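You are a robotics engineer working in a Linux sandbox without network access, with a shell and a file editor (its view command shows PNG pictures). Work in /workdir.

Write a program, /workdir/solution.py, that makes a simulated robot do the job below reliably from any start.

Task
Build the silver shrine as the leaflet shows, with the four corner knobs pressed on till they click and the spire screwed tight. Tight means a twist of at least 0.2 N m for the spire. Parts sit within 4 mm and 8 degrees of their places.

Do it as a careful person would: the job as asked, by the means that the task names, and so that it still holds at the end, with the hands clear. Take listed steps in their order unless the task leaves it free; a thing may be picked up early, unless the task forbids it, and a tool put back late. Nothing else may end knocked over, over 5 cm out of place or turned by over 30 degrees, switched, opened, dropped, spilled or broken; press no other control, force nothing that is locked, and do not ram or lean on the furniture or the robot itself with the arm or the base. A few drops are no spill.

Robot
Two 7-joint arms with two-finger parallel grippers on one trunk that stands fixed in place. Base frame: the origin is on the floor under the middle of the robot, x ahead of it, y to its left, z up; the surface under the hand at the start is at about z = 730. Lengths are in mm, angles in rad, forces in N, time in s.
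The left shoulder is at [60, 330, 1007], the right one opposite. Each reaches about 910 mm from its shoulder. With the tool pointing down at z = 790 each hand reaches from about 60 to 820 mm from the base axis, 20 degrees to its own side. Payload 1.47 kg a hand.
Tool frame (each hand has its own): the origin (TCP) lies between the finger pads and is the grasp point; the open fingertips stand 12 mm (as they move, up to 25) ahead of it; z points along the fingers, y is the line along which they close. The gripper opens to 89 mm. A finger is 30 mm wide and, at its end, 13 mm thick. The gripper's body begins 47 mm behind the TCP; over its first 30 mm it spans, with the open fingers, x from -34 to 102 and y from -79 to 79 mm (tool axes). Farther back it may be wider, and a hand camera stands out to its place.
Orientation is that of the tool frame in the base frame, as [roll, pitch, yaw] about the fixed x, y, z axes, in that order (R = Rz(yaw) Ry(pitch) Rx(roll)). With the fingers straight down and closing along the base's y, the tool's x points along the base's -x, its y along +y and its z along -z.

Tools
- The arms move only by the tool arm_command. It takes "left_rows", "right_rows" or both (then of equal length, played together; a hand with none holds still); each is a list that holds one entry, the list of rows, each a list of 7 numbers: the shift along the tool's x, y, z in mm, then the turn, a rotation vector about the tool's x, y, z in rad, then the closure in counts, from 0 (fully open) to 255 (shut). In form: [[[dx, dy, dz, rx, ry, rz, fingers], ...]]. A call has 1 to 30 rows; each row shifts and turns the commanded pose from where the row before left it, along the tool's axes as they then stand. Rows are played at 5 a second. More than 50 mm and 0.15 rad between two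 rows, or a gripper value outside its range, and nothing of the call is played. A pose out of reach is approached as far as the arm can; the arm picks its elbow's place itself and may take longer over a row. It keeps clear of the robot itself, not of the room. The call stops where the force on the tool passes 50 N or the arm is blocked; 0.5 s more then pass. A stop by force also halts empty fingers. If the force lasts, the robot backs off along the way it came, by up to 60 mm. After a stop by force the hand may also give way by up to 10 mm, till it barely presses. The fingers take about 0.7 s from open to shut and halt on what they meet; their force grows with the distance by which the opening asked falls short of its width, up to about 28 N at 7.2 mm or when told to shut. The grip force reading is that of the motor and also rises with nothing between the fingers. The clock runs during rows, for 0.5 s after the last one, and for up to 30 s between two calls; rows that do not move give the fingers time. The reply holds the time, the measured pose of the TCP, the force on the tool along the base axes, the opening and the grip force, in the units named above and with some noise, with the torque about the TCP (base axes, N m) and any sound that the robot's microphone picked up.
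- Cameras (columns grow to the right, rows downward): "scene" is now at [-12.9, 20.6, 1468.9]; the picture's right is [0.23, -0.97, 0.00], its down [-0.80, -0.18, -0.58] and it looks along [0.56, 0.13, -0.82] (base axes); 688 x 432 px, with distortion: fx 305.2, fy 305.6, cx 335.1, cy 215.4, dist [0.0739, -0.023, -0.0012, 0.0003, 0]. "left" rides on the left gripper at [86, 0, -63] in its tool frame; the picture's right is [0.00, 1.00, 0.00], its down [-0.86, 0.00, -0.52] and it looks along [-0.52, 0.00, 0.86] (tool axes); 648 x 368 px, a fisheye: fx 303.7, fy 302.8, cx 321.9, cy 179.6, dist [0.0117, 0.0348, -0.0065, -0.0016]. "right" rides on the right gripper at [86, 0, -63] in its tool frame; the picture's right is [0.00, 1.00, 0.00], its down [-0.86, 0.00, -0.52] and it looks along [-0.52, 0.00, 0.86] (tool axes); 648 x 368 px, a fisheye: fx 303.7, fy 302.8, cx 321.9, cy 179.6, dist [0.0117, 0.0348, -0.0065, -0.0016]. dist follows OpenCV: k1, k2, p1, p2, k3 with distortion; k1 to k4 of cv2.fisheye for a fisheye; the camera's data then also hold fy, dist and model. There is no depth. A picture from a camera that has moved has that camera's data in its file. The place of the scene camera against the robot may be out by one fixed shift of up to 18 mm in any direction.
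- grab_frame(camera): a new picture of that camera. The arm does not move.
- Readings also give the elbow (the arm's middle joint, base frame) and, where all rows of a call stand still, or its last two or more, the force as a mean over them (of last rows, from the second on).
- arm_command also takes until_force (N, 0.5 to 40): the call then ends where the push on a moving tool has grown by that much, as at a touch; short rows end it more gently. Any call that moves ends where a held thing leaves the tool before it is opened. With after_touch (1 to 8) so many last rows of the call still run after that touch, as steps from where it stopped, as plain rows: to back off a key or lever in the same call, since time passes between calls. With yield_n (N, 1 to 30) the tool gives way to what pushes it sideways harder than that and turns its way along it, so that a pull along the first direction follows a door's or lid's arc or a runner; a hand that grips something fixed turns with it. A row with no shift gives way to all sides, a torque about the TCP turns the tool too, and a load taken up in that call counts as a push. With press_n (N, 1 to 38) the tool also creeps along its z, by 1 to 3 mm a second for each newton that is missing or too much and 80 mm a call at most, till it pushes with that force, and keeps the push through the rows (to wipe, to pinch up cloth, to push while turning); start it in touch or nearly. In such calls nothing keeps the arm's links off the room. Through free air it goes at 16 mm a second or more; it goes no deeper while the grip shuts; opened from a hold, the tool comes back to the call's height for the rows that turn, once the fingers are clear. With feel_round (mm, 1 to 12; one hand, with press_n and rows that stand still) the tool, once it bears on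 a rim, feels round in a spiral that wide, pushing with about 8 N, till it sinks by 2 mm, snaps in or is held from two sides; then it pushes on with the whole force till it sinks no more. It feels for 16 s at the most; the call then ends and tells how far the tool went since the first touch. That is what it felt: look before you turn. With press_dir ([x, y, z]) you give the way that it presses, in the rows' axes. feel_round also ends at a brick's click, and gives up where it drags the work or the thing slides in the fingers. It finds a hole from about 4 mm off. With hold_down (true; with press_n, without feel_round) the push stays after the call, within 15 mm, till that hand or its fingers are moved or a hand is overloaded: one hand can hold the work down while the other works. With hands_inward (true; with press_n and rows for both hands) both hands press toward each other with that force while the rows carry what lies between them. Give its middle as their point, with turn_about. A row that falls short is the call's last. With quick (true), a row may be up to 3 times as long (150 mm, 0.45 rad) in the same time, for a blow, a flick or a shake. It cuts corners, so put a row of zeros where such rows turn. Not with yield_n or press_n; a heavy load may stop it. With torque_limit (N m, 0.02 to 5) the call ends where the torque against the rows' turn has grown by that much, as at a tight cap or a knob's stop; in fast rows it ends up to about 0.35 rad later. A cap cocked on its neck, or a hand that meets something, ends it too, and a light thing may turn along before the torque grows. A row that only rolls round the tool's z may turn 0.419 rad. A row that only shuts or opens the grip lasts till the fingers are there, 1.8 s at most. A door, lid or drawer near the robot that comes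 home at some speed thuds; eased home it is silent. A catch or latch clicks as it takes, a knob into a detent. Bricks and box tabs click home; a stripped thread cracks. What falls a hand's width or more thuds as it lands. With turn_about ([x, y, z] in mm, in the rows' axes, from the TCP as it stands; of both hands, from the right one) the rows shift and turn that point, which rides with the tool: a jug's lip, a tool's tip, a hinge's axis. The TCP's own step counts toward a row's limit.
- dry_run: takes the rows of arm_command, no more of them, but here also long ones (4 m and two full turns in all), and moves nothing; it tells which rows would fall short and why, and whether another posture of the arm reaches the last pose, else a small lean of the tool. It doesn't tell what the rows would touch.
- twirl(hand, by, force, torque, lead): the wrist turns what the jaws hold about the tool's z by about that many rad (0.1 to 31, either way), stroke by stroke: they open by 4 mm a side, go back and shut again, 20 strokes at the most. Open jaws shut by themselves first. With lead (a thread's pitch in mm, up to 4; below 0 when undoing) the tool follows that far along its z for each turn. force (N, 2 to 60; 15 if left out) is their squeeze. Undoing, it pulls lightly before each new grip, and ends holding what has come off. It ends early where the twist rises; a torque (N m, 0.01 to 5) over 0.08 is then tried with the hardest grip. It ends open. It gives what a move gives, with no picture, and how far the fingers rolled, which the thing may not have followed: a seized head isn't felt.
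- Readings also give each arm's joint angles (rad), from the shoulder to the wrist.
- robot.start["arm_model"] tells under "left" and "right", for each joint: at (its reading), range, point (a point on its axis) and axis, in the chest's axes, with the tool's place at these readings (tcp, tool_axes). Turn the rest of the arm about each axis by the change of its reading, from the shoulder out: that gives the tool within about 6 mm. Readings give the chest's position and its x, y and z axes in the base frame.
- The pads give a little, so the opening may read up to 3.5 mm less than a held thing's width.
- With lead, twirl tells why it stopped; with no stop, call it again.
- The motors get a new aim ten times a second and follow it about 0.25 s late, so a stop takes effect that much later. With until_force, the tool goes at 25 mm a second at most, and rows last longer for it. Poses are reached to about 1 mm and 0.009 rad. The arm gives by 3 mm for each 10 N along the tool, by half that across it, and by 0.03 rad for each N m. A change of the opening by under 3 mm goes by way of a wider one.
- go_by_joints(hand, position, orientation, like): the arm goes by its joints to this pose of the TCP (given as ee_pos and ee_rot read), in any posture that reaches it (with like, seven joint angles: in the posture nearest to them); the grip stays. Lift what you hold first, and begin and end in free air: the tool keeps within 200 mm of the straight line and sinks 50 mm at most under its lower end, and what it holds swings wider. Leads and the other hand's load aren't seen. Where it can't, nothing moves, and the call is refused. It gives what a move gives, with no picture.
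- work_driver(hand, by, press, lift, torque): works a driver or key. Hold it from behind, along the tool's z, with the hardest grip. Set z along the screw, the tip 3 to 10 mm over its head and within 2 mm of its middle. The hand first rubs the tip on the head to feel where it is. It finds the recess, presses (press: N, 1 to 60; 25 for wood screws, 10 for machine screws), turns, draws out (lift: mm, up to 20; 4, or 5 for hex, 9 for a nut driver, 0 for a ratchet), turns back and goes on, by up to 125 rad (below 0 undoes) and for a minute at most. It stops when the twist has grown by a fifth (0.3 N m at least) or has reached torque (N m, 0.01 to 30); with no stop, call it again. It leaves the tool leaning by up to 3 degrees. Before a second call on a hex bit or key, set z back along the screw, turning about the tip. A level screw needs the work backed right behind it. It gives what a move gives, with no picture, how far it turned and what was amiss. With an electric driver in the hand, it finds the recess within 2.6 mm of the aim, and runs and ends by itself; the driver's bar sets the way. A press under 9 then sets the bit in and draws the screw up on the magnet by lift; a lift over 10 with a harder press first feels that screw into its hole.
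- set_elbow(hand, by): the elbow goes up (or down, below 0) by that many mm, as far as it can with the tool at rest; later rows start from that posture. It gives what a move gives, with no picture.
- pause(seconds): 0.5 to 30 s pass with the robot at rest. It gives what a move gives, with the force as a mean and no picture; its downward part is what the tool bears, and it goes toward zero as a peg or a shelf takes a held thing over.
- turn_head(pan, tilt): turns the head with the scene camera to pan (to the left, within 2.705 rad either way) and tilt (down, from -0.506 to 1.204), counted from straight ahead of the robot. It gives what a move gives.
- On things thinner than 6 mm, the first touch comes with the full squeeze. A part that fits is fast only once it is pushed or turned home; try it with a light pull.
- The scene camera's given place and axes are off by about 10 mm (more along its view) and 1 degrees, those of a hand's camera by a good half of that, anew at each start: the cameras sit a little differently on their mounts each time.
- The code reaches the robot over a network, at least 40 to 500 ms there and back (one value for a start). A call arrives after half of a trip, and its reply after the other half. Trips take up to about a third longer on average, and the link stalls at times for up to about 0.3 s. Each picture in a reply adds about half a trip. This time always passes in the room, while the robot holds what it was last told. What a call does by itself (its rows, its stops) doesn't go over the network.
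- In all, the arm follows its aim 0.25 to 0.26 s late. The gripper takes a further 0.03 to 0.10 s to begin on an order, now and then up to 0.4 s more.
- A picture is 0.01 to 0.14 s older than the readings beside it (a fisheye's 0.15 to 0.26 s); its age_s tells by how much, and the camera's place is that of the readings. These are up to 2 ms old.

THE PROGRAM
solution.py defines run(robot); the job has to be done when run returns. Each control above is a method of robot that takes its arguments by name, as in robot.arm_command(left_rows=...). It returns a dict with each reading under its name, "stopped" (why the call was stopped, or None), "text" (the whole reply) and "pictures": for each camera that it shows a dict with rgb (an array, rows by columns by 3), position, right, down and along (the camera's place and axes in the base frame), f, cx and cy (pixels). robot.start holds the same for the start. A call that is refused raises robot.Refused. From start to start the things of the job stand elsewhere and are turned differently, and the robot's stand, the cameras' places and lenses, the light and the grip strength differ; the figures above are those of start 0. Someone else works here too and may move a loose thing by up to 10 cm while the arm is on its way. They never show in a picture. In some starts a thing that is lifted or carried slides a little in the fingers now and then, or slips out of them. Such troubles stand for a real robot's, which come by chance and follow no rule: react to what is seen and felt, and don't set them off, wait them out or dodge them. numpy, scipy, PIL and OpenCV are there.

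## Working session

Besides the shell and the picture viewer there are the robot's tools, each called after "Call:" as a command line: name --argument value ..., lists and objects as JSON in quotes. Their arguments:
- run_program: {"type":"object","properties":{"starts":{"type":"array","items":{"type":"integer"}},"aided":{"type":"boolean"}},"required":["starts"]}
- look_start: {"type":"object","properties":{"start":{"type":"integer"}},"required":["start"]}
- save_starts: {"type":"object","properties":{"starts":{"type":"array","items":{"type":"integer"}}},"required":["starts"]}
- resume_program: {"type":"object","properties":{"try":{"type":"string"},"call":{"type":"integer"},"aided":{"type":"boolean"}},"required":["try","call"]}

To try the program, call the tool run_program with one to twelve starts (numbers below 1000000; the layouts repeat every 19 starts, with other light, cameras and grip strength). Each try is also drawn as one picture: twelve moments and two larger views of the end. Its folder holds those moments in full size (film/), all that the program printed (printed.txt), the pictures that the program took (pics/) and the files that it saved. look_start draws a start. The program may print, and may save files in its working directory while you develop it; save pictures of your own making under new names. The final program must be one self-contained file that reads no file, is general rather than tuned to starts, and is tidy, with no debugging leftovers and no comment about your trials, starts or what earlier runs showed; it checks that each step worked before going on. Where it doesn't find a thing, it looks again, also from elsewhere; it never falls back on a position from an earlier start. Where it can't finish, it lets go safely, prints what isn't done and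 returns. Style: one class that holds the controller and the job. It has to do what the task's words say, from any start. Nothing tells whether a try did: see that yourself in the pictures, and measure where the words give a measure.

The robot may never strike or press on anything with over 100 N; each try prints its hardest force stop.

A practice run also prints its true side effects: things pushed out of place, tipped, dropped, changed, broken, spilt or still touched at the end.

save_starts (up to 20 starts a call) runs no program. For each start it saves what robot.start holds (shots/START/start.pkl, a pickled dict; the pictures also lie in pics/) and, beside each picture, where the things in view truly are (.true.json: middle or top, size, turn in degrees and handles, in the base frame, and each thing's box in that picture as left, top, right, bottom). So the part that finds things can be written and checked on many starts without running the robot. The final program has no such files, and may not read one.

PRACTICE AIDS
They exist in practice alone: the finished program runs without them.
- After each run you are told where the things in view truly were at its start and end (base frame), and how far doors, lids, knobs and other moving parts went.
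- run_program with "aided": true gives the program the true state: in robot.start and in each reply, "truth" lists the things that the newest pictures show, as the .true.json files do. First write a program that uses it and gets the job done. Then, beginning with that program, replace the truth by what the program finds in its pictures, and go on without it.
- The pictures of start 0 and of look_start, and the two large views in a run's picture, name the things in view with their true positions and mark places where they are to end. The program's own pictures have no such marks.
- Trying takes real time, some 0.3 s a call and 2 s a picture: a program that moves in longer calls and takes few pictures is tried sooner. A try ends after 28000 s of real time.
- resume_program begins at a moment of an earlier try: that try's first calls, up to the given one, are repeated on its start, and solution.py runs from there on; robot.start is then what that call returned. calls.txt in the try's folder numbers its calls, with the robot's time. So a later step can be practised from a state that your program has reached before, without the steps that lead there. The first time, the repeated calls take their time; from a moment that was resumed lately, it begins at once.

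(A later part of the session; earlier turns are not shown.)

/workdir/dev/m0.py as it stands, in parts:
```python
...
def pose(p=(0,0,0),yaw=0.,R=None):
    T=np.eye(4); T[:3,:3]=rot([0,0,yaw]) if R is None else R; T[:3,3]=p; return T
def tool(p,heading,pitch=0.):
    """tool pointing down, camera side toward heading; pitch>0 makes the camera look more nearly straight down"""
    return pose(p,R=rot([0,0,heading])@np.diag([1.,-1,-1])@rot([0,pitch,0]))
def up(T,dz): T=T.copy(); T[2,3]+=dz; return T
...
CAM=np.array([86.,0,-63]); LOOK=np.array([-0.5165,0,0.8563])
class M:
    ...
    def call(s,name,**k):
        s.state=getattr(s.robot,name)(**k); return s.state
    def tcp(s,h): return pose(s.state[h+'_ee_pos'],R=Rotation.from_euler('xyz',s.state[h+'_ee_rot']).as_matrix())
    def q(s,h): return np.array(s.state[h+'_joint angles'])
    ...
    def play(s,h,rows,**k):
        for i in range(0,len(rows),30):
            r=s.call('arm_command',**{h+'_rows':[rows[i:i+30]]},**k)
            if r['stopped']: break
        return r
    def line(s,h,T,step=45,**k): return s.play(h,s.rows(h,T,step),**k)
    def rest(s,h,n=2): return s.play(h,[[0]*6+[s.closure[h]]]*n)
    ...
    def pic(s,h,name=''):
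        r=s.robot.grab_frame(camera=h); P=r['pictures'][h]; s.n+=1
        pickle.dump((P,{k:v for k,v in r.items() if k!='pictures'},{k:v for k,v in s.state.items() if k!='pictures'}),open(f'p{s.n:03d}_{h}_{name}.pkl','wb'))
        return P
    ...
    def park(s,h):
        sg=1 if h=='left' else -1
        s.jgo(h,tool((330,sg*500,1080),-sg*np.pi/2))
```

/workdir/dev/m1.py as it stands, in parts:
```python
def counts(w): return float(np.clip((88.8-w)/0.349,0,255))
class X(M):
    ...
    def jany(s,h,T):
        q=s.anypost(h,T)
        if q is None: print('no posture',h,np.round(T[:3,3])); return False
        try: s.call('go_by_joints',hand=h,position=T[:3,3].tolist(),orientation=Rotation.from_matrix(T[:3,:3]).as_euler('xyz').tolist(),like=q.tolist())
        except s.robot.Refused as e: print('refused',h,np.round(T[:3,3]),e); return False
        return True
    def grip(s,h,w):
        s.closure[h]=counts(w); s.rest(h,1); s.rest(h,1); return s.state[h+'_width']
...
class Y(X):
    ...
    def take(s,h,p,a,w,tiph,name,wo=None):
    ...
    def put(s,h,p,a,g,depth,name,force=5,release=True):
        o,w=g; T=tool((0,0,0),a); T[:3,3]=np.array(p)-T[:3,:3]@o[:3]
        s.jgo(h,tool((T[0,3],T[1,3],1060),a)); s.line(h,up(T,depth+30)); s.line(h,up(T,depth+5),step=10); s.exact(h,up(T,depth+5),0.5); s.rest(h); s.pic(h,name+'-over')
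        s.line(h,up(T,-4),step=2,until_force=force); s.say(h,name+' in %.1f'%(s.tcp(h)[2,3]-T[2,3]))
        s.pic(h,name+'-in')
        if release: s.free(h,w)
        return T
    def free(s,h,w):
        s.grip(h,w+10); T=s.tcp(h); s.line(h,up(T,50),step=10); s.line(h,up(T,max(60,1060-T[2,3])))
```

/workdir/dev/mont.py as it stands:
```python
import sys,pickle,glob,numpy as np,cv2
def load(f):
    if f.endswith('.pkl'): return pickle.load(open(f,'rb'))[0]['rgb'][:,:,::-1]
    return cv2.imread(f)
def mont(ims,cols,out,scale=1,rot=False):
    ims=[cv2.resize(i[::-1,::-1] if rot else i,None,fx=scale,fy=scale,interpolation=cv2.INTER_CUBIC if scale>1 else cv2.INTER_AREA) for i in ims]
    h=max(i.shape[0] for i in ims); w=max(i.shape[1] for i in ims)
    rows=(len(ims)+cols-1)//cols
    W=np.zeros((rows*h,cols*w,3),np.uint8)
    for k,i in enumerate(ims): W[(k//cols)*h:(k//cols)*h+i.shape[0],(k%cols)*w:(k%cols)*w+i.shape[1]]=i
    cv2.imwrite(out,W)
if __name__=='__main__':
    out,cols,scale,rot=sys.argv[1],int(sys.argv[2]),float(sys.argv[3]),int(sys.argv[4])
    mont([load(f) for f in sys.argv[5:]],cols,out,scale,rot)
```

```bash
cd /workdir && cat runs/011_start15/printed.txt | cut -c1-160 | head -16; ls runs/011_start15/*.pkl | tr '\n' ' '; python3 dev/mont.py /tmp/a.png 3 1 0 runs/011_start15/*knob-{side,over,pressed}.pkl runs/011_start15/*spire-{over,in}.pkl $(ls runs/011_start15/*twirl.pkl | tail -1); python3 -c "
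import pickle,glob
for f in sorted(glob.glob('runs/011_start15/*.pkl'))[-7:]:
    print(f,[(t['name'],t['centre'],t['size'],t['yaw'],t['tilt']) for t in pickle.load(open(f,'rb'))[1]['truth'] if t['name'] in ('spire',)])
" | cut -c1-420 
```

```text
knob shut r [299.6 -78.1 772.2] F [-0.4, -0.2, -0.4] M [0.01, -0.03, -0.02] w 18.0 27.7 t 616.1  {} []
knob lifted r [300.1 -77.9 796.9] F [-0.2, -0.7, 0.7] M [0.01, 0.0, 0.0] w 18.0 28.1 t 617.9  {} []
knob in 2.1 r [301.6  35.2 924.9] F [-0.2, 1.5, -2.3] M [0.04, 0.03, 0.0] w 18.0 28.0 t 652.0 stopped in row 10 (right hand): the force on the tool changed by a
press 3 1.9 r [301.7  36.1 924.7] F [-0.2, 1.1, 0.1] M [0.01, 0.01, 0.02] w 18.0 28.0 t 653.7 stopped in row 4 (right hand): the force on the tool changed by as
, tilt: [0.265, 1.038]
stopped in row 4 (right hand): the force on the tool changed by as much as was asked; the commanded pose now lies on the row's line, as far along as the tool go
press 5 1.9 r [301.7  35.9 924.7] F [0.1, 1.1, 1.1] M [0.01, 0.02, 0.02] w 18.0 27.8 t 655.3 stopped in row 5 (right hand): the force on the tool changed by as 
, tilt: [0.265, 1.038]
stopped in row 5 (right hand): the force on the tool changed by as much as was asked; the commanded pose now lies on the row's line, as far along as the tool go
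press 8 1.9 r [301.7  36.3 924.7] F [-0.3, 0.3, -0.3] M [-0.01, -0.03, -0.02] w 18.0 28.1 t 657.3 stopped in row 7 (right hand): the force on the tool changed b
, tilt: [0.265, 1.038]
stopped in row 7 (right hand): the force on the tool changed by as much as was asked; the commanded pose now lies on the row's line, as far along as the tool go
press 12 1.8 r [301.8  35.7 924.6] F [0.0, 1.3, 0.0] M [0.01, -0.07, 0.0] w 18.0 28.3 t 659.9 stopped in row 10 (right hand): the force on the tool changed by a
, tilt: [0.265, 1.038]
stopped in row 10 (right hand): the force on the tool changed by as much as was asked; the commanded pose now lies on the row's line, as far along as the tool g
press 16 1.8 r [302.4  37.4 924.6] F [-1.1, -1.5, 14.2] M [-0.06, 0.02, 0.01] w 18.0 28.1 t 662.5  {} []
runs/011_start15/p001_right_knob-hover.pkl runs/011_start15/p002_right_knob-shut.pkl runs/011_start15/p003_right_knob-held.pkl runs/011_start15/p004_left_knob-side.pkl runs/011_start15/p005_right_knob-over.pkl runs/011_start15/p006_right_knob-in.pkl runs/011_start15/p007_right_knob-pressed.pkl runs/011_start15/p008_right_gable-hover.pkl runs/011_start15/p009_right_gable-shut.pkl runs/011_start15/p010_right_gable-held.pkl runs/011_start15/p011_right_gable-over.pkl runs/011_start15/p012_right_gable-in.pkl runs/011_start15/p013_left_dome-hover.pkl runs/011_start15/p014_left_dome-shut.pkl runs/011_start15/p015_left_dome-held.pkl runs/011_start15/p016_left_dome-over.pkl runs/011_start15/p017_left_dome-in.pkl runs/011_start15/p018_left_spire-hover.pkl runs/011_start15/p019_left_spire-shut.pkl runs/011_start15/p020_left_spire-held.pkl runs/011_start15/p021_left_spire-over.pkl runs/011_start15/p022_left_spire-in.pkl runs/011_start15/p023_left_twirl.pkl runs/011_start15/p024_left_twirl.pkl runs/011_start15/p025_left_twirl.pkl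 runs/011_start15/p026_left_twirl.pkl runs/011_start15/p020_left_spire-held.pkl []
runs/011_start15/p021_left_spire-over.pkl []
runs/011_start15/p022_left_spire-in.pkl []
runs/011_start15/p023_left_twirl.pkl []
runs/011_start15/p024_left_twirl.pkl []
runs/011_start15/p025_left_twirl.pkl []
runs/011_start15/p026_left_twirl.pkl []
```

View /tmp/a.png

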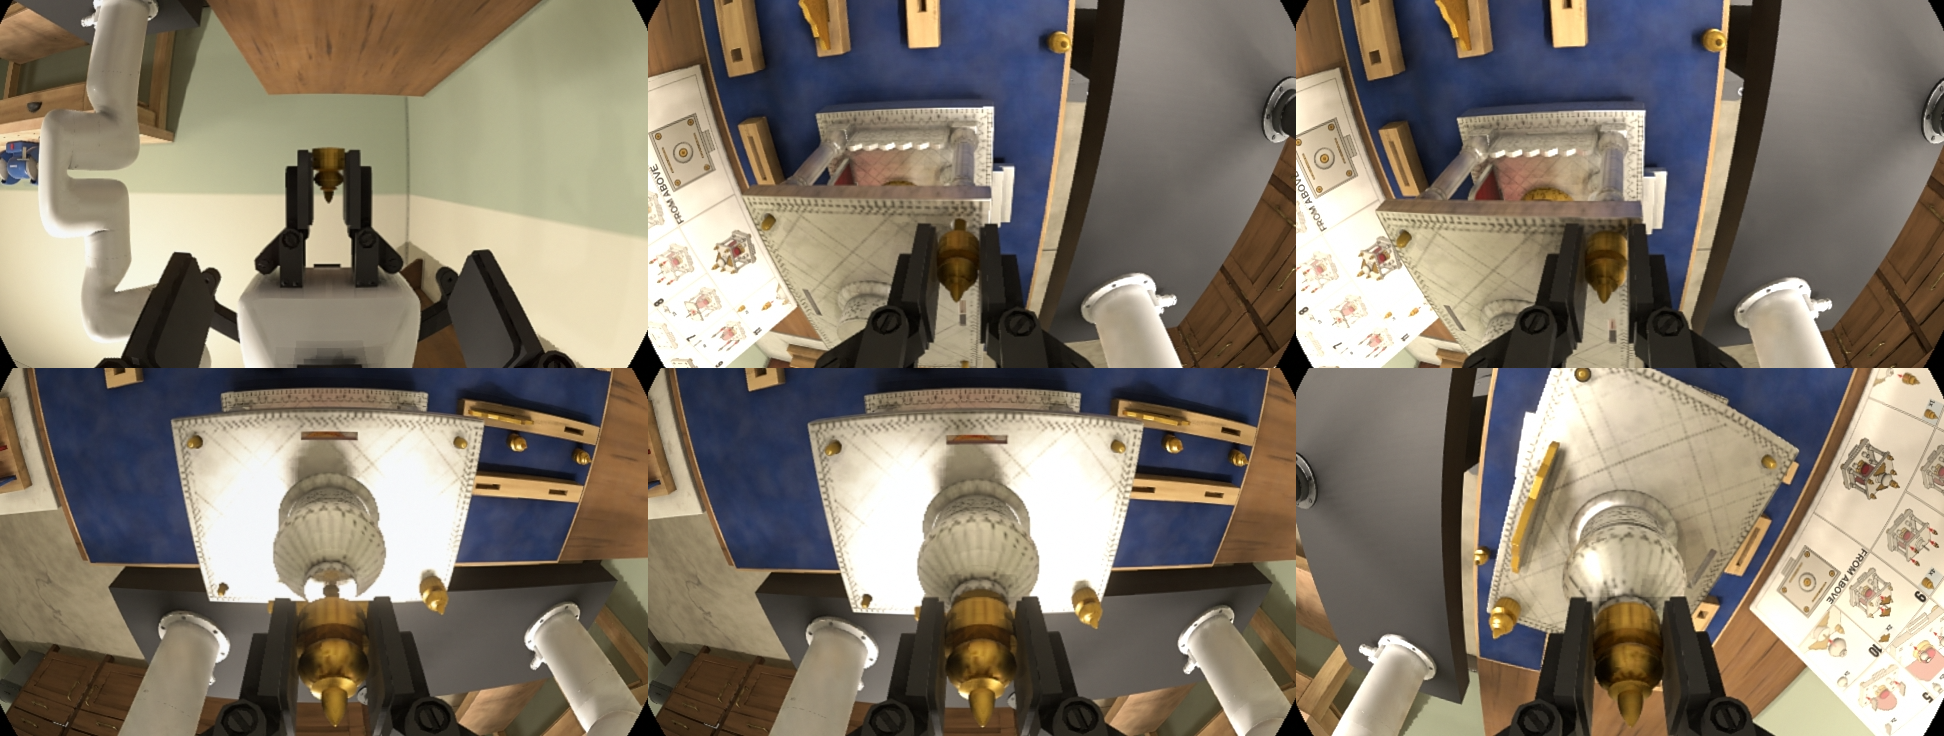

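View /workdir/runs/011_start15/film.png

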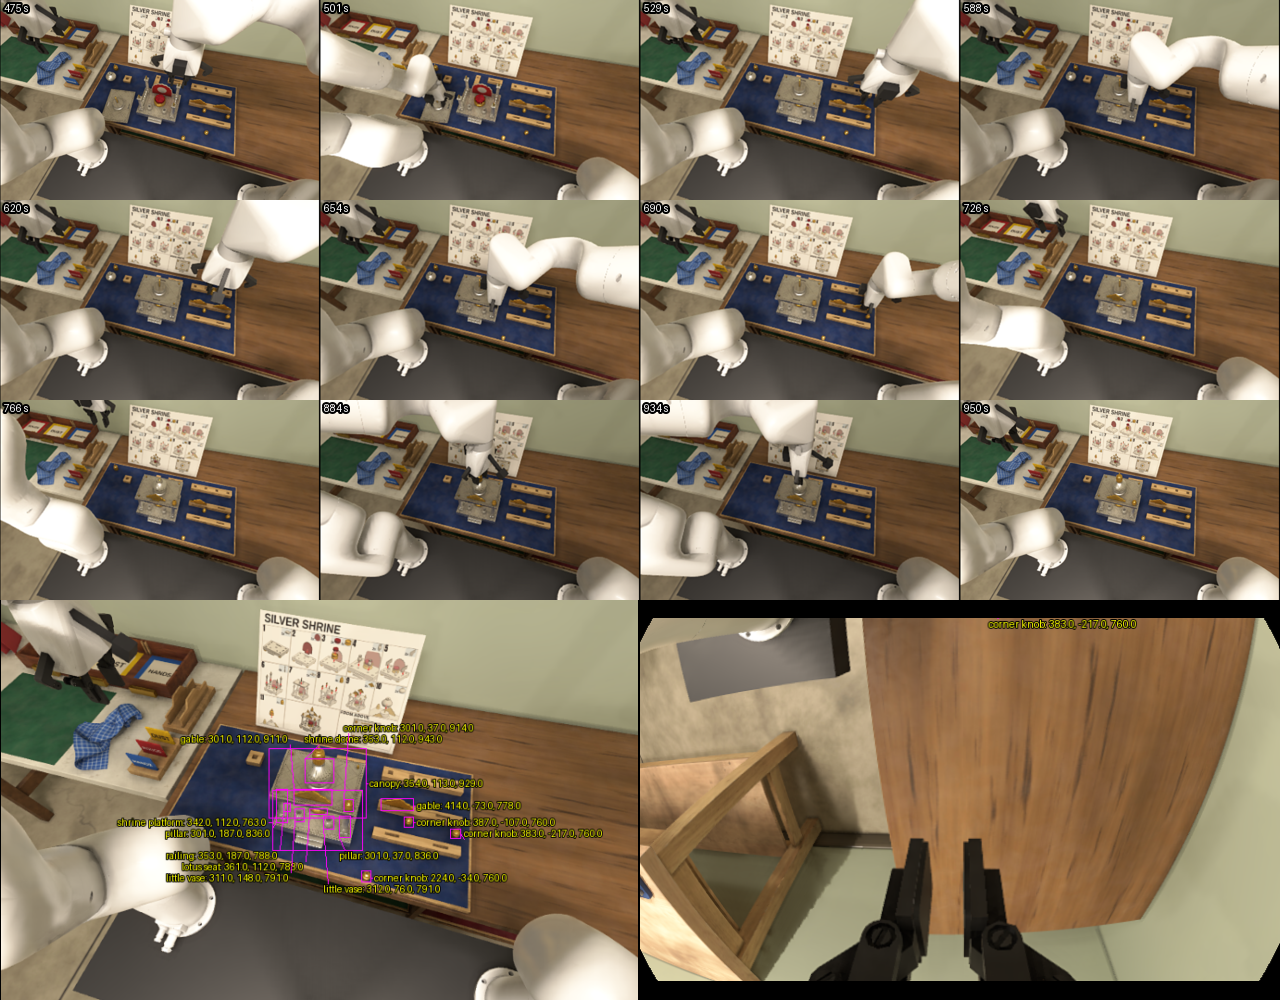

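```bash
cd /workdir && grep -n "click\|heard" runs/011_start15/printed.txt | cut -c1-330; python3 -c "
import pickle,glob
for f in sorted(glob.glob('runs/011_start15/*.pkl')+glob.glob('runs/009_start15/*-in.pkl')+glob.glob('runs/010_start15/*-in.pkl')):
    st=pickle.load(open(f,'rb'))[2]
    if 'heard' in st['text']: print(f,{k:v for k,v in st.items() if k not in ('text','truth') and not k.startswith(('left','right','chest'))})
print(st['text'])
"; tail -32 runs/011_start15/calls.txt | tr '\n' ';'
```

```text
42:heard: pop
runs/011_start15/p006_right_knob-in.pkl {'stopped': "stopped in row 10 (right hand): the force on the tool changed by as much as was asked; the commanded pose now lies on the row's line, as far along as the tool got", 't': 652.0, 'head pan, tilt': [0.265, 1.038], 'heard': 'snap', 'stopped in row 10 (right hand)': "the force on the tool changed by as much as was asked; the commanded pose now lies on the row's line, as far along as the tool got"}
runs/011_start15/p026_left_twirl.pkl {'stopped': 'it has come off its thread and is still held', 't': 941.7, 'head pan, tilt': [0.265, 1.038], 'heard': 'pop', 'fingers rolled': 2.967, 'strokes': 2}
t: 941.7
left_ee_pos: [353.9, 110.1, 993.1]
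left_ee_rot: [3.124, -0.012, 1.855]
left_force: [-0.6, 0.4, 3.1]
left_moment: [-0.03, 0.0, 0.19]
left_width: 25.9
left_grasp_force: 27.6
left_joint angles: [2.068, -0.953, -1.021, 2.262, -0.785, 1.543, -3.077]
left_elbow: [206.6, 501.6, 1197.1]
right_ee_pos: [329.7, -499.8, 1080.1]
right_ee_rot: [3.14, 0.002, 1.569]
right_force: [0.2, 0.3, 0.7]
right_moment: [-0.02, 0.02, 0.02]
right_width: 13.9
right_grasp_force: 0.0
right_joint angles: [-0.562, -0.543, 0.002, 2.217, 0.0, 1.466, -2.129]
right_elbow: [-30.0, -271.3, 1284.4]
chest position: [-0.0, 0.1, 1006.9]
chest axes: [[1.0, -0.0001, 0.0], [0.0001, 1.0, 0.0], [0.0, 0.0, 1.0]]
head pan, tilt: [0.265, 1.038]
heard: pop
fingers rolled: 2.967
strokes: 2
stopped: it has come off its thread and is still held
586 774.5 s arm_command;587 775.3 s arm_command;588 776.1 s arm_command;589 777.0 s arm_command;590 778.2 s arm_command;591 779.1 s arm_command;592 779.2 s grab_frame;593 780.9 s arm_command;594 782.8 s arm_command;595 783.8 s arm_command;596 784.0 s grab_frame;597 786.0 s go_by_joints;598 786.8 s arm_command;599 788.0 s arm_command;600 788.9 s arm_command;601 790.0 s arm_command;602 790.1 s grab_frame;603 792.7 s arm_command;604 792.8 s grab_frame;605 833.6 s twirl;606 833.8 s grab_frame;607 883.5 s twirl;608 883.6 s grab_frame;609 933.7 s twirl;610 933.9 s grab_frame;611 941.7 s twirl;612 941.8 s grab_frame;613 942.9 s arm_command;614 943.8 s arm_command;615 945.4 s arm_command;616 946.2 s arm_command;617 950.1 s go_by_joints;
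```

```bash
cd /workdir && sed -n '572,586p' runs/011_start15/calls.txt | tr '\n' ';'; cat > dev/e5.py <<'E'
def run(robot):
    m=Y(robot)
    T0=pose((342,111,781),np.radians(-90))@pose((0,11,0))
    P={'left':T0@pose((-1.13,.21,-.57),.0061),'right':T0@pose((-.16,.04,-1.44),.0063)}
    at=lambda h,x,y,z=0:(P[h]@[x,y,z,1])[:3]
    H=np.pi/2; e=0.0062; L,R='left','right'
    m.line(L,up(m.tcp(L),1060-m.tcp(L)[2,3])); m.park(L)
    def knob(p,a,x,y,b,dx=0):
        o,w=m.take(R,(p[0]+dx,p[1],745),a,18,2,'knob',30); o[0]-=dx*np.cos(a)
        T=m.put(R,at(R,x,y,118),b,(o,w),9,'knob',10,False); print('heard',m.state.get('heard'))
        m.free(R,18)
    knob((383,-217),np.pi-0.0,75,52,-H)
    knob((387,-107),0.,-75,52,0,-3)
    knob((224,-34),0.,-75,-52,H)
    Pp=at(R,0,0,185)
    Lk=np.array([0,1,0.]); D=np.array([0,0,1.]); Rr=np.cross(D,Lk)
    Rc=np.array([Rr,D,Lk]).T; Rt=np.array([[0,1,0],[-0.8563,0,-0.5165],LOOK]).T
    Rm=Rc@Rt.T; V=pose(Pp-250*Lk-Rm@CAM,R=Rm)
    m.park(R); m.grip(R,88.8); m.jany(R,up(V,80)); m.line(R,V)
    g=m.take(L,(530,421,745),0,26,2,'spire'); T=m.put(L,at(L,0,0,183),0.,g,14,'spire',4,False)
    m.pic(R,'side'); print([t for t in robot.grab_frame(camera=R)['truth'] if t['name']=='spire'])
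E
cat dev/m0.py dev/m1.py dev/e5.py > solution.py
```

```text
572 757.9 s grab_frame;573 759.1 s arm_command;574 759.9 s arm_command;575 761.6 s arm_command;576 762.6 s arm_command;577 764.6 s go_by_joints;578 765.6 s arm_command;579 766.5 s arm_command;580 768.1 s arm_command;581 769.0 s arm_command;582 769.8 s arm_command;583 770.7 s arm_command;584 771.5 s arm_command;585 771.7 s grab_frame;586 774.5 s arm_command;
```

Call:
resume_program --try "011_start15" --call 576 --aided true

```text
start 15: the program ran to its end; ended at 925 s after 131 calls; force stops 0; side effects: sh spire is still touched; picture: runs/012_start15/film.png
truly, at the start (base frame, mm): shrine platform middle [342.0, 111.0, 763.0], turned -90.0 degrees; pillar middle [514.0, -43.0, 820.0], turned -90.0 degrees; pillar middle [515.0, -98.0, 820.0], turned -90.0 degrees; pillar middle [515.0, -153.0, 820.0], turned -90.0 degrees; pillar middle [515.0, -208.0, 820.0], turned -90.0 degrees; railing middle [334.0, -74.0, 772.0], turned -90.0 degrees; railing middle [335.0, -184.0, 772.0], turned -90.0 degrees; red arch middle [524.0, 67.0, 802.0], turned -90.0 degrees; lotus seat middle [472.0, 327.0, 768.0], turned -90.0 degrees; velvet cushion middle [538.0, 230.0, 754.0], turned 63.0 degrees; little vase middle [471.0, 165.0, 769.0], turned -90.0 degrees; little vase middle [525.0, 165.0, 769.0], turned -90.0 degrees; canopy middle [304.0, 311.0, 788.0], turned -173.0 degrees; shrine dome middle [462.0, 422.0, 766.0], turned -90.0 degrees; gable middle [414.0, -73.0, 778.0], turned -90.0 degrees; gable middle [415.0, -183.0, 778.0], turned -90.0 degrees
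truly, at the end (base frame, mm): shrine platform middle [342.0, 112.0, 763.0], turned -90.0 degrees; pillar middle [405.0, 187.0, 836.0], turned -1.0 degrees; pillar middle [300.0, 187.0, 836.0], turned 0.0 degrees; pillar middle [406.0, 37.0, 836.0], turned 0.0 degrees; pillar middle [302.0, 37.0, 836.0], turned 0.0 degrees; railing middle [353.0, 187.0, 788.0], turned -180.0 degrees; railing middle [353.0, 37.0, 788.0], turned -180.0 degrees; red arch middle [405.0, 112.0, 818.0], turned -90.0 degrees; lotus seat middle [361.0, 112.0, 788.0], turned 89.0 degrees; velvet cushion middle [362.0, 111.0, 810.0], turned -117.0 degrees; little vase middle [311.0, 148.0, 791.0], turned 91.0 degrees; little vase middle [312.0, 76.0, 791.0], turned 91.0 degrees; canopy middle [353.0, 112.0, 929.0], turned 90.0 degrees; shrine dome middle [352.0, 112.0, 943.0], turned -89.0 degrees; gable middle [414.0, -73.0, 778.0], turned -90.0 degrees; gable middle [224.0, 112.0, 747.0], turned -90.0 degrees
knob shut r [ 382.8 -217.1  772.5] F [-0.4, 0.2, -0.6] M [0.06, 0.04, -0.01] w 18.0 28.0 t 777.4  {} []
knob lifted r [ 382.9 -216.7  797.6] F [-0.6, -0.2, -0.5] M [0.02, 0.03, -0.02] w 18.0 27.8 t 779.2  {} []
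knob in 0.7 r [406.5  36.6 925.3] F [-1.1, 0.1, 6.4] M [-0.02, 0.1, 0.0] w 18.0 28.3 t 796.2  {} []
heard snap
knob shut r [ 383.6 -107.7  772. ] F [-0.2, -0.1, -0.8] M [0.0, -0.01, 0.01] w 18.1 27.7 t 820.6  {} []
knob lifted r [ 384.4 -105.9  797.2] F [0.5, -0.1, -0.3] M [0.01, -0.03, 0.01] w 18.1 27.8 t 822.5  {} []
knob in 0.3 r [401.4 187.3 924.9] F [0.5, -1.2, 7.0] M [-0.06, 0.0, 0.0] w 18.1 28.5 t 836.7  {} []
heard snap
knob shut r [223.9 -33.7 772. ] F [-0.9, 1.5, 0.0] M [0.01, 0.03, 0.02] w 17.9 27.5 t 856.2  {} []
knob lifted r [224.3 -35.7 797.3] F [-0.2, -0.7, 0.1] M [0.03, 0.04, -0.01] w 17.9 27.7 t 858.1  {} []
knob in -0.1 r [300.8 186.  924.5] F [-0.3, -0.5, 4.9] M [-0.01, 0.06, -0.01] w 17.9 27.3 t 873.4  {} []
heard snap
spire shut l [529.8 421.4 772.4] F [0.4, 0.0, 0.1] M [-0.01, 0.01, 0.01] w 25.8 28.0 t 907.9  {} []
spire lifted l [530.8 421.1 796.5] F [0.4, -1.1, -0.6] M [0.01, -0.02, -0.01] w 25.8 27.8 t 909.7  {} []
spire in 5.4 l [352.2 111.6 996.4] F [-0.7, -0.2, 0.6] M [0.01, 0.01, -0.03] w 25.8 27.9 t 924.4 stopped in row 10 (left hand): the force on the tool changed by as muc {} ['heard: thud']
[]
```

```bash
cd /workdir && python3 -c "
import pickle,glob
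for f in sorted(glob.glob('runs/012_start15/*.pkl')):
    P,r,st=pickle.load(open(f,'rb'))
    print(f[-22:],st['t'],st.get('heard'),[(t['centre'],t['yaw'],t['tilt']) for t in r['truth'] if t['name'] in ('gable',)])
" | cut -c1-420; python3 dev/mont.py /tmp/a.png 3 1 0 runs/012_start15/*spire-{held,over,in}.pkl runs/012_start15/*side.pkl $(ls runs/012_start15/*knob-in.pkl | tail -2); tail -22 runs/012_start15/calls.txt | tr '\n' ';'
```

```text
1_right_knob-hover.pkl 771.7 None [([414.0, -73.0, 778.0], -90.0, 0), ([297.0, 112.0, 922.0], -90.0, 0)]
02_right_knob-shut.pkl 777.4 None [([414.0, -73.0, 778.0], -90.0, 0), ([297.0, 112.0, 922.0], -90.0, 0)]
03_right_knob-held.pkl 782.2 None [([414.0, -73.0, 778.0], -90.0, 0), ([297.0, 112.0, 922.0], -90.0, 0)]
04_right_knob-over.pkl 793.4 None [([414.0, -73.0, 778.0], -90.0, 0), ([297.0, 112.0, 922.0], -90.0, 0)]
p005_right_knob-in.pkl 796.2 snap [([414.0, -73.0, 778.0], -90.0, 0), ([298.0, 112.0, 922.0], -90.0, 0)]
6_right_knob-hover.pkl 812.3 None [([414.0, -73.0, 778.0], -90.0, 0), ([297.0, 112.0, 922.0], -90.0, 0)]
07_right_knob-shut.pkl 820.6 None [([414.0, -73.0, 778.0], -90.0, 0), ([297.0, 112.0, 922.0], -90.0, 0)]
08_right_knob-held.pkl 825.6 None [([414.0, -73.0, 778.0], -90.0, 0), ([297.0, 112.0, 922.0], -90.0, 0)]
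09_right_knob-over.pkl 834.1 None [([414.0, -73.0, 778.0], -90.0, 0), ([297.0, 112.0, 922.0], -90.0, 0)]
p010_right_knob-in.pkl 836.7 snap [([414.0, -73.0, 778.0], -90.0, 0), ([297.0, 112.0, 922.0], -90.0, 0)]
1_right_knob-hover.pkl 849.7 None [([414.0, -73.0, 778.0], -90.0, 0), ([297.0, 112.0, 922.0], -90.0, 0)]
12_right_knob-shut.pkl 856.2 None [([414.0, -73.0, 778.0], -90.0, 0), ([297.0, 112.0, 922.0], -90.0, 0)]
13_right_knob-held.pkl 861.0 None [([414.0, -73.0, 778.0], -90.0, 0), ([297.0, 112.0, 922.0], -90.0, 0)]
14_right_knob-over.pkl 870.6 None [([414.0, -73.0, 778.0], -90.0, 0), ([297.0, 112.0, 922.0], -90.0, 0)]
p015_right_knob-in.pkl 873.4 snap [([414.0, -73.0, 778.0], -90.0, 0), ([298.0, 112.0, 922.0], -90.0, 0)]
6_left_spire-hover.pkl 898.5 None [([414.0, -73.0, 778.0], -90.0, 0), ([298.0, 112.0, 922.0], -90.0, 0)]
17_left_spire-shut.pkl 907.9 None [([414.0, -73.0, 778.0], -90.0, 0), ([298.0, 112.0, 922.0], -90.0, 0)]
18_left_spire-held.pkl 912.8 None [([414.0, -73.0, 778.0], -90.0, 0), ([298.0, 112.0, 922.0], -90.0, 0)]
19_left_spire-over.pkl 921.6 None [([414.0, -73.0, 778.0], -90.0, 0), ([298.0, 112.0, 922.0], -90.0, 0)]
p020_left_spire-in.pkl 924.4 thud [([414.0, -73.0, 778.0], -90.0, 0), ([224.0, 112.0, 747.0], -90.0, 90)]
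15/p021_right_side.pkl 924.4 thud [([414.0, -73.0, 778.0], -90.0, 0), ([224.0, 112.0, 747.0], -90.0, 90)]
686 905.0 s arm_command;687 905.8 s arm_command;688 907.0 s arm_command;689 907.9 s arm_command;690 908.0 s grab_frame;691 909.7 s arm_command;692 911.7 s arm_command;693 912.8 s arm_command;694 912.9 s grab_frame;695 915.1 s go_by_joints;696 915.9 s arm_command;697 917.1 s arm_command;698 918.0 s arm_command;699 918.9 s arm_command;700 919.7 s arm_command;701 920.6 s arm_command;702 921.6 s arm_command;703 921.8 s grab_frame;704 924.4 s arm_command;705 924.5 s grab_frame;706 924.8 s grab_frame;707 925.0 s grab_frame;
```

View /tmp/a.png

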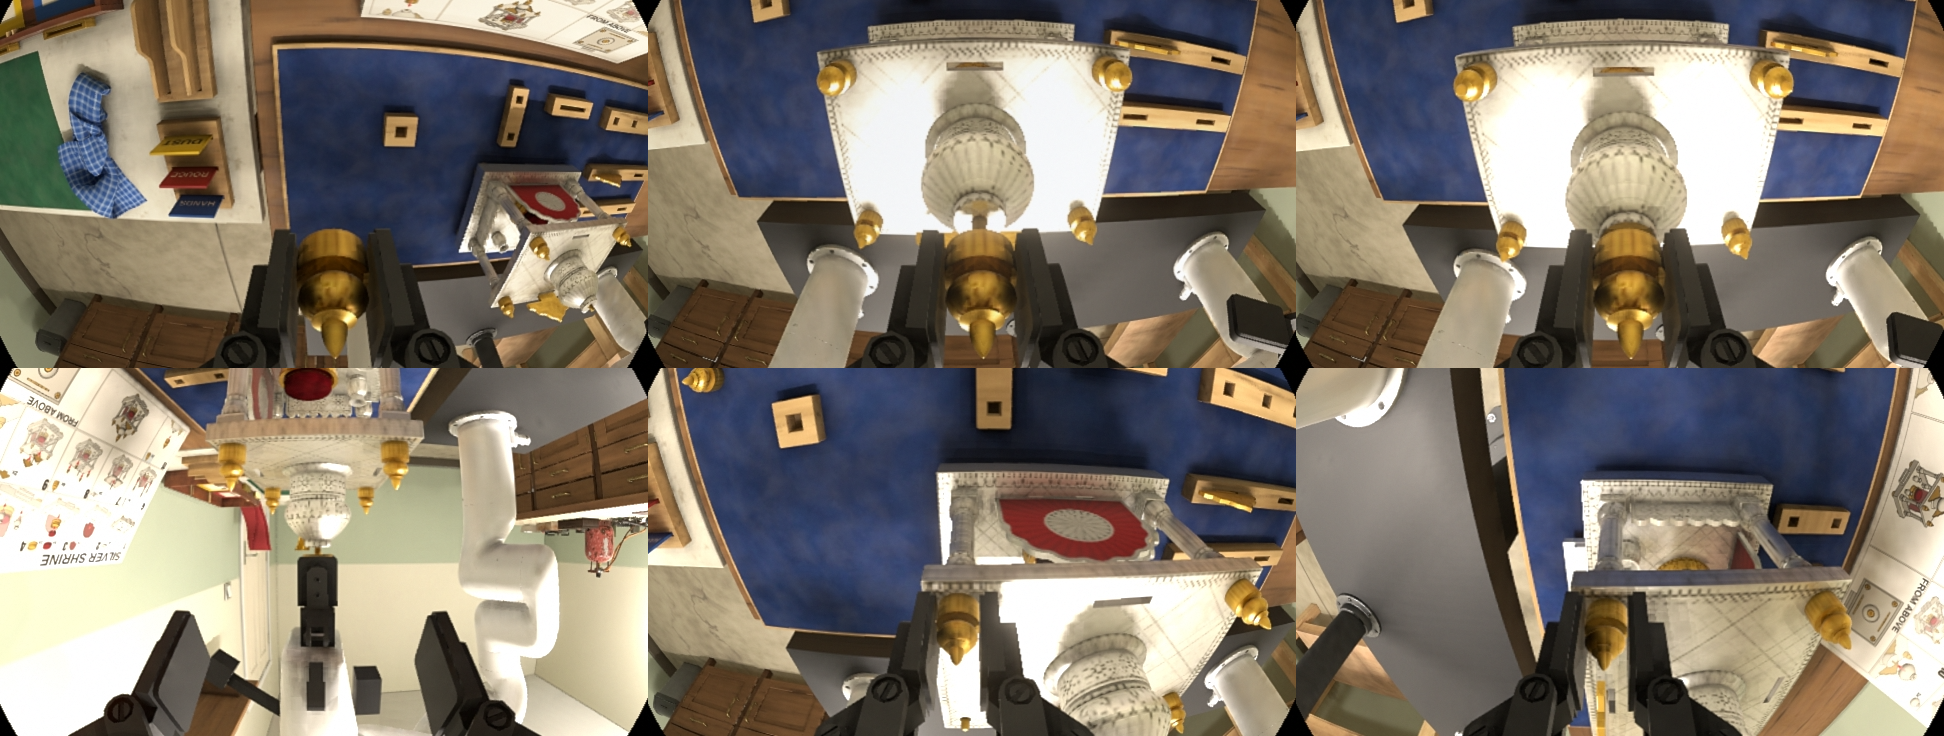

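```bash
cd /workdir && cat > dev/e6.py <<'E'
def run(robot):
    m=Y(robot); L,R='left','right'
    m.closure[L]=255
    def show(n):
        r=m.state; print(n,np.round(r['left_ee_pos'],1),np.round(r['left_ee_rot'],3),'F',r['left_force'],'M',r['left_moment'],'q7 %.2f'%m.q(L)[6],(r['stopped'] or '')[:90],r.get('heard'))
    show('start'); T0=m.tcp(L)
    def turn(a,pitch,**k):
        n=int(np.ceil(abs(a)/0.4)); m.play(L,[[0,0,pitch*a/n/2/np.pi,0,0,a/n,m.closure[L]]]*n,**k); show('turn %.1f'%a)
    turn(1.5,1.0,torque_limit=0.1)
    for i in range(14):
        m.grip(L,36); turn(-3.2,0); m.grip(L,0); show('regrip')
        turn(3.2,1.0,torque_limit=0.1)
        if m.state['stopped']: break
    m.pic(R,'side')
    for t in (0.1,0.15,0.2,0.25,0.3):
        m.play(L,[[0,0,0,0,0,0.04,255]]*20,torque_limit=t); show('tight %.2f'%t); m.rest(L,3); show('  rest')
        m.grip(L,36); m.grip(L,0)
        if m.state.get('heard'): break
    m.pic(R,'side')
E
cat dev/m0.py dev/m1.py dev/e6.py > solution.py
```

```text
(no output)
```

Call:
resume_program --try "012_start15" --call 704 --aided true

```text
start 15: the program ran to its end; ended at 1067 s after 105 calls; force stops 0; side effects: sh spire is still touched; picture: runs/013_start15/film.png
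truly, at the start (base frame, mm): shrine platform middle [342.0, 111.0, 763.0], turned -90.0 degrees; pillar middle [514.0, -43.0, 820.0], turned -90.0 degrees; pillar middle [515.0, -98.0, 820.0], turned -90.0 degrees; pillar middle [515.0, -153.0, 820.0], turned -90.0 degrees; pillar middle [515.0, -208.0, 820.0], turned -90.0 degrees; railing middle [334.0, -74.0, 772.0], turned -90.0 degrees; railing middle [335.0, -184.0, 772.0], turned -90.0 degrees; red arch middle [524.0, 67.0, 802.0], turned -90.0 degrees; lotus seat middle [472.0, 327.0, 768.0], turned -90.0 degrees; velvet cushion middle [538.0, 230.0, 754.0], turned 63.0 degrees; little vase middle [471.0, 165.0, 769.0], turned -90.0 degrees; little vase middle [525.0, 165.0, 769.0], turned -90.0 degrees; canopy middle [304.0, 311.0, 788.0], turned -173.0 degrees; shrine dome middle [462.0, 422.0, 766.0], turned -90.0 degrees; gable middle [414.0, -73.0, 778.0], turned -90.0 degrees; gable middle [415.0, -183.0, 778.0], turned -90.0 degrees
truly, at the end (base frame, mm): shrine platform middle [342.0, 112.0, 763.0], turned -90.0 degrees; pillar middle [405.0, 187.0, 836.0], turned -1.0 degrees; pillar middle [301.0, 187.0, 836.0], turned 0.0 degrees; pillar middle [405.0, 37.0, 836.0], turned 0.0 degrees; pillar middle [301.0, 37.0, 836.0], turned -1.0 degrees; railing middle [353.0, 187.0, 788.0], turned -180.0 degrees; railing middle [353.0, 37.0, 788.0], turned -180.0 degrees; red arch middle [405.0, 112.0, 818.0], turned -90.0 degrees; lotus seat middle [361.0, 112.0, 788.0], turned 89.0 degrees; velvet cushion middle [362.0, 111.0, 810.0], turned -117.0 degrees; little vase middle [311.0, 148.0, 791.0], turned 91.0 degrees; little vase middle [311.0, 76.0, 791.0], turned 91.0 degrees; canopy middle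 [353.0, 112.0, 929.0], turned 90.0 degrees; shrine dome middle [352.0, 112.0, 943.0], turned -90.0 degrees; gable middle [414.0, -73.0, 778.0], turned -90.0 degrees; gable middle [297.0, 113.0, 922.0], turned -90.0 degrees
 q7 -0.81  None
turn -3.2 [352.  111.7 989.5] [-3.14   0.     1.705] F [-0.1, 0.6, -0.6] M [0.03, -0.01, 0.0] q7 2.25  None
regrip [352.2 111.8 989.7] [-3.140e+00  2.000e-03  1.703e+00] F [1.8, -0.4, -0.1] M [-0.01, -0.03, -0.02] q7 2.25  None
turn 3.2 [352.1 111.3 989.2] [-3.14   0.    -1.501] F [0.0, -0.4, 0.2] M [-0.02, -0.11, 0.01] q7 -0.80  None
turn -3.2 [352.7 111.8 989.1] [-3.140e+00  2.000e-03  1.705e+00] F [-0.8, 0.3, 0.2] M [-0.04, 0.0, 0.02] q7 2.24  None
regrip [352.4 111.8 989.2] [-3.140e+00  2.000e-03  1.701e+00] F [-0.3, 0.0, 0.6] M [-0.01, 0.0, 0.0] q7 2.24  None
turn 3.2 [351.7 111.2 988.9] [-3.14   0.    -1.501] F [0.8, -0.8, 0.9] M [-0.04, 0.04, 0.01] q7 -0.80  None
turn -3.2 [352.2 112.  987.5] [-3.142e+00  3.000e-03  1.705e+00] F [0.4, 0.0, -0.8] M [0.04, 0.0, 0.02] q7 2.24  None
regrip [351.9 111.7 988. ] [3.141e+00 3.000e-03 1.704e+00] F [0.9, 0.5, 0.8] M [-0.01, 0.02, 0.0] q7 2.24  None
turn 3.2 [352.2 111.7 987.8] [3.141e+00 3.000e-03 5.650e-01] F [-0.1, 0.3, -0.2] M [-0.08, 0.02, -0.1] q7 1.15 stopped in row 5 (left hand): the torque grew by the amount asked; the commanded pose is n None
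tight 0.10 [352.3 111.8 987.8] [3.14e+00 3.00e-03 5.20e-01] F [-0.2, 0.2, -0.2] M [-0.12, -0.03, -0.08] q7 1.11 stopped in row 3 (left hand): the torque grew by the amount asked; the commanded pose is n None
  rest [352.3 111.8 987.8] [3.14e+00 3.00e-03 5.20e-01] F [0.8, -0.5, -0.4] M [0.03, -0.02, -0.1] q7 1.11  None
tight 0.15 [352.3 111.8 987.8] [3.14  0.004 0.485] F [0.0, -0.6, -0.6] M [0.06, -0.01, -0.1] q7 1.07 stopped in row 3 (left hand): the torque grew by the amount asked; the commanded pose is n None
  rest [352.3 111.8 987.8] [3.14  0.004 0.485] F [-0.1, -0.5, -0.2] M [0.0, -0.03, -0.04] q7 1.08  None
tight 0.20 [352.2 111.8 987.9] [3.14  0.004 0.396] F [0.2, -0.7, -0.3] M [0.05, 0.0, 0.07] q7 0.99 stopped in row 3 (left hand): the torque grew by the amount asked; the commanded pose is n None
  rest [352.2 111.9 987.9] [3.14  0.005 0.396] F [0.6, -0.4, -0.7] M [-0.01, -0.04, 0.13] q7 0.99  None
tight 0.25 [352.  111.9 988.1] [ 3.14e+00  2.00e-03 -3.95e-01] F [-0.5, 0.4, -0.7] M [0.01, -0.01, 0.2] q7 0.24  None
  rest [352.  111.9 988.1] [ 3.14e+00  2.00e-03 -3.98e-01] F [-0.5, 0.9, 0.2] M [0.03, -0.02, 0.16] q7 0.23  None
tight 0.30 [352.7 111.7 988.2] [-3.142 -0.005 -1.201] F [-1.3, -0.5, 0.4] M [0.0, 0.01, 0.17] q7 -0.54  None
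  rest [352.7 111.7 988.2] [-3.142 -0.005 -1.201] F [-0.4, 0.2, -0.3] M [-0.01, -0.03, 0.1] q7 -0.54  None
```

```bash
cd /workdir && cat runs/013_start15/printed.txt | cut -c1-200
```

```text
start [352.3 111.7 997.1] [ 3.138e+00 -2.000e-03  4.000e-03] F [-0.8, 0.1, 0.9] M [0.02, -0.02, 0.01] q7 0.63 stopped in row 9 (left hand): the force on the tool changed by as much as was asked; the c
turn 1.5 [352.7 112.1 996.8] [ 3.138e+00 -2.000e-03 -1.496e+00] F [0.5, 0.5, -0.4] M [0.02, 0.02, 0.02] q7 -0.81  None
turn -3.2 [352.  111.7 996.3] [3.14  0.    1.705] F [-1.0, 0.6, -1.2] M [0.0, -0.02, 0.0] q7 2.24  None
regrip [352.2 111.6 996.6] [3.138 0.    1.707] F [1.5, 0.6, -1.3] M [0.02, -0.05, 0.04] q7 2.24  None
turn 3.2 [352.5 111.3 996.1] [ 3.140e+00  3.000e-03 -1.499e+00] F [0.1, -0.1, -0.3] M [-0.02, -0.01, 0.0] q7 -0.80  None
turn -3.2 [351.9 111.6 995.7] [-3.138  0.     1.705] F [0.9, -0.3, -0.2] M [-0.01, 0.0, 0.0] q7 2.24  None
regrip [352.  111.6 996. ] [-3.14   0.     1.704] F [1.2, 0.0, -0.1] M [0.0, -0.01, 0.07] q7 2.24  None
turn 3.2 [352.6 111.8 995.6] [-3.14   0.    -1.499] F [-1.7, 0.7, 3.7] M [0.0, 0.04, 0.0] q7 -0.81  None
turn -3.2 [351.9 111.2 995.4] [3.142e+00 3.000e-03 1.705e+00] F [0.4, 1.1, -1.0] M [-0.02, 0.01, 0.0] q7 2.25  None
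regrip [352.1 111.4 995.2] [-3.141  0.004  1.702] F [0.9, 0.1, 0.0] M [-0.02, -0.03, -0.01] q7 2.24  None
turn 3.2 [352.2 111.4 994.6] [-3.142e+00  2.000e-03 -1.503e+00] F [0.3, 0.2, -0.4] M [-0.04, -0.03, 0.01] q7 -0.80  None
turn -3.2 [352.7 111.6 994.1] [-3.138e+00 -2.000e-03  1.707e+00] F [0.2, -0.1, -0.6] M [-0.01, 0.04, 0.02] q7 2.24  None
regrip [352.6 111.4 994.4] [-3.138e+00 -2.000e-03  1.703e+00] F [-0.9, -0.4, 0.5] M [-0.03, 0.0, 0.04] q7 2.24  None
turn 3.2 [352.3 111.4 993.8] [-3.14   0.    -1.501] F [-0.2, -0.1, -0.1] M [0.01, -0.01, 0.0] q7 -0.80  None
turn -3.2 [351.7 111.3 992.9] [-3.141  0.004  1.704] F [-0.5, 0.3, -0.6] M [0.01, 0.02, -0.01] q7 2.24  None
regrip [352.3 111.5 993.7] [3.141 0.005 1.705] F [0.9, 0.0, -0.2] M [-0.01, -0.07, 0.01] q7 2.24  None
turn 3.2 [352.5 111.8 993.2] [ 3.140e+00  2.000e-03 -1.503e+00] F [-0.1, -1.6, 2.5] M [0.0, 0.01, 0.03] q7 -0.81  None
turn -3.2 [351.8 111.3 992.7] [-3.142e+00  2.000e-03  1.705e+00] F [-0.7, -0.3, 0.7] M [-0.03, -0.01, 0.01] q7 2.24  None
regrip [352.1 111.2 992.9] [3.140e+00 2.000e-03 1.703e+00] F [0.9, 0.6, 0.8] M [-0.01, -0.01, 0.04] q7 2.24  None
turn 3.2 [352.3 111.5 992.4] [ 3.141e+00  2.000e-03 -1.498e+00] F [0.1, 1.4, 2.8] M [0.04, 0.04, -0.04] q7 -0.80  None
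turn -3.2 [352.5 111.1 991.8] [-3.142e+00 -2.000e-03  1.707e+00] F [0.1, -0.3, -0.6] M [0.01, 0.01, 0.01] q7 2.25  None
regrip [352.4 111.2 991.8] [-3.142e+00 -3.000e-03  1.705e+00] F [1.1, 0.4, 0.2] M [0.01, -0.01, 0.0] q7 2.25  None
turn 3.2 [352.4 111.4 991.2] [-3.140e+00  2.000e-03 -1.499e+00] F [0.0, -0.4, 0.2] M [-0.02, 0.08, 0.01] q7 -0.80  None
turn -3.2 [351.9 111.8 990.9] [-3.141  0.004  1.705] F [0.1, -0.2, 0.1] M [-0.02, -0.03, 0.03] q7 2.25  None
regrip [352.5 110.9 991.4] [-3.141  0.005  1.707] F [1.0, -0.6, 0.3] M [-0.02, 0.06, 0.04] q7 2.25  None
turn 3.2 [352.2 111.1 990.9] [-3.142  0.    -1.499] F [0.6, 0.4, -0.7] M [0.0, -0.08, -0.04] q7 -0.80  None
turn -3.2 [352.6 111.4 990. ] [3.142 0.004 1.709] F [1.1, 0.7, 0.6] M [0.0, -0.01, -0.01] q7 2.24  None
regrip [352.4 111.2 990.2] [3.140e+00 3.000e-03 1.705e+00] F [1.1, -1.1, 0.2] M [0.02, -0.01, 0.04] q7 2.24  None
turn 3.2 [352.2 111.2 989.7] [ 3.14   0.004 -1.499] F [1.0, 1.0, 0.1] M [0.05, 0.09, 0.02] q7 -0.81  None
turn -3.2 [352.  111.7 989.5] [-3.14   0.     1.705] F [-0.1, 0.6, -0.6] M [0.03, -0.01, 0.0] q7 2.25  None
regrip [352.2 111.8 989.7] [-3.140e+00  2.000e-03  1.703e+00] F [1.8, -0.4, -0.1] M [-0.01, -0.03, -0.02] q7 2.25  None
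turn 3.2 [352.1 111.3 989.2] [-3.14   0.    -1.501] F [0.0, -0.4, 0.2] M [-0.02, -0.11, 0.01] q7 -0.80  None
turn -3.2 [352.7 111.8 989.1] [-3.140e+00  2.000e-03  1.705e+00] F [-0.8, 0.3, 0.2] M [-0.04, 0.0, 0.02] q7 2.24  None
regrip [352.4 111.8 989.2] [-3.140e+00  2.000e-03  1.701e+00] F [-0.3, 0.0, 0.6] M [-0.01, 0.0, 0.0] q7 2.24  None
turn 3.2 [351.7 111.2 988.9] [-3.14   0.    -1.501] F [0.8, -0.8, 0.9] M [-0.04, 0.04, 0.01] q7 -0.80  None
turn -3.2 [352.2 112.  987.5] [-3.142e+00  3.000e-03  1.705e+00] F [0.4, 0.0, -0.8] M [0.04, 0.0, 0.02] q7 2.24  None
regrip [351.9 111.7 988. ] [3.141e+00 3.000e-03 1.704e+00] F [0.9, 0.5, 0.8] M [-0.01, 0.02, 0.0] q7 2.24  None
turn 3.2 [352.2 111.7 987.8] [3.141e+00 3.000e-03 5.650e-01] F [-0.1, 0.3, -0.2] M [-0.08, 0.02, -0.1] q7 1.15 stopped in row 5 (left hand): the torque grew by the amount asked; the commanded pose is 
tight 0.10 [352.3 111.8 987.8] [3.14e+00 3.00e-03 5.20e-01] F [-0.2, 0.2, -0.2] M [-0.12, -0.03, -0.08] q7 1.11 stopped in row 3 (left hand): the torque grew by the amount asked; the commanded pose is
  rest [352.3 111.8 987.8] [3.14e+00 3.00e-03 5.20e-01] F [0.8, -0.5, -0.4] M [0.03, -0.02, -0.1] q7 1.11  None
tight 0.15 [352.3 111.8 987.8] [3.14  0.004 0.485] F [0.0, -0.6, -0.6] M [0.06, -0.01, -0.1] q7 1.07 stopped in row 3 (left hand): the torque grew by the amount asked; the commanded pose is n None
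  rest [352.3 111.8 987.8] [3.14  0.004 0.485] F [-0.1, -0.5, -0.2] M [0.0, -0.03, -0.04] q7 1.08  None
tight 0.20 [352.2 111.8 987.9] [3.14  0.004 0.396] F [0.2, -0.7, -0.3] M [0.05, 0.0, 0.07] q7 0.99 stopped in row 3 (left hand): the torque grew by the amount asked; the commanded pose is n None
  rest [352.2 111.9 987.9] [3.14  0.005 0.396] F [0.6, -0.4, -0.7] M [-0.01, -0.04, 0.13] q7 0.99  None
tight 0.25 [352.  111.9 988.1] [ 3.14e+00  2.00e-03 -3.95e-01] F [-0.5, 0.4, -0.7] M [0.01, -0.01, 0.2] q7 0.24  None
  rest [352.  111.9 988.1] [ 3.14e+00  2.00e-03 -3.98e-01] F [-0.5, 0.9, 0.2] M [0.03, -0.02, 0.16] q7 0.23  None
tight 0.30 [352.7 111.7 988.2] [-3.142 -0.005 -1.201] F [-1.3, -0.5, 0.4] M [0.0, 0.01, 0.17] q7 -0.54  None
  rest [352.7 111.7 988.2] [-3.142 -0.005 -1.201] F [-0.4, 0.2, -0.3] M [-0.01, -0.03, 0.1] q7 -0.54  None
```

```bash
cd /workdir && tail -32 runs/013_start15/calls.txt | tr '\n' ';'; cat > dev/e7.py <<'E'
def run(robot):
    m=Y(robot); L,R='left','right'
    m.closure[L]=255
    def show(n):
        r=m.state; print(n,np.round(r['left_ee_pos'],1),np.round(r['left_ee_rot'],3).tolist(),'F',r['left_force'],'M',r['left_moment'],'w',r['left_width'],r['left_grasp_force'],'q7 %.2f'%m.q(L)[6],r['t'],r['text'].split('head pan')[1][22:].replace('\n','; '))
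    def tr(): print([(t['name'][:6],t['centre'],t['yaw']) for t in robot.grab_frame(camera='right')['truth'] if t['name'] in ('spire','canopy','shrine dome','corner knob','shrine platform')])
    show('start'); 
    m.grip(L,36); m.line(L,tool((352.4,111.6,991.5),0.8)); show('set'); tr()
    for t in (0.1,0.2,0.25,0.3,0.4):
        m.call('twirl',hand=L,by=3,force=20,torque=t,lead=1); show('twirl %.2f'%t); tr()
        if m.state.get('heard'): break
        m.closure[L]=counts(38); m.line(L,tool((352.4,111.6,991.5),0.8))
    m.pic(R,'side')
E
cat dev/m0.py dev/m1.py dev/e7.py > solution.py
```

```text
778 1023.8 s grab_frame;779 1025.1 s arm_command;780 1026.4 s arm_command;781 1027.4 s arm_command;782 1028.2 s arm_command;783 1029.3 s arm_command;784 1030.1 s arm_command;785 1031.2 s arm_command;786 1032.5 s arm_command;787 1033.5 s arm_command;788 1034.3 s arm_command;789 1035.4 s arm_command;790 1036.2 s arm_command;791 1037.8 s arm_command;792 1039.0 s arm_command;793 1040.1 s arm_command;794 1040.9 s arm_command;795 1042.0 s arm_command;796 1042.8 s arm_command;797 1050.2 s arm_command;798 1051.5 s arm_command;799 1052.5 s arm_command;800 1053.4 s arm_command;801 1054.6 s arm_command;802 1055.7 s arm_command;803 1061.9 s arm_command;804 1063.2 s arm_command;805 1064.2 s arm_command;806 1065.1 s arm_command;807 1066.1 s arm_command;808 1067.0 s arm_command;809 1067.1 s grab_frame;
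```

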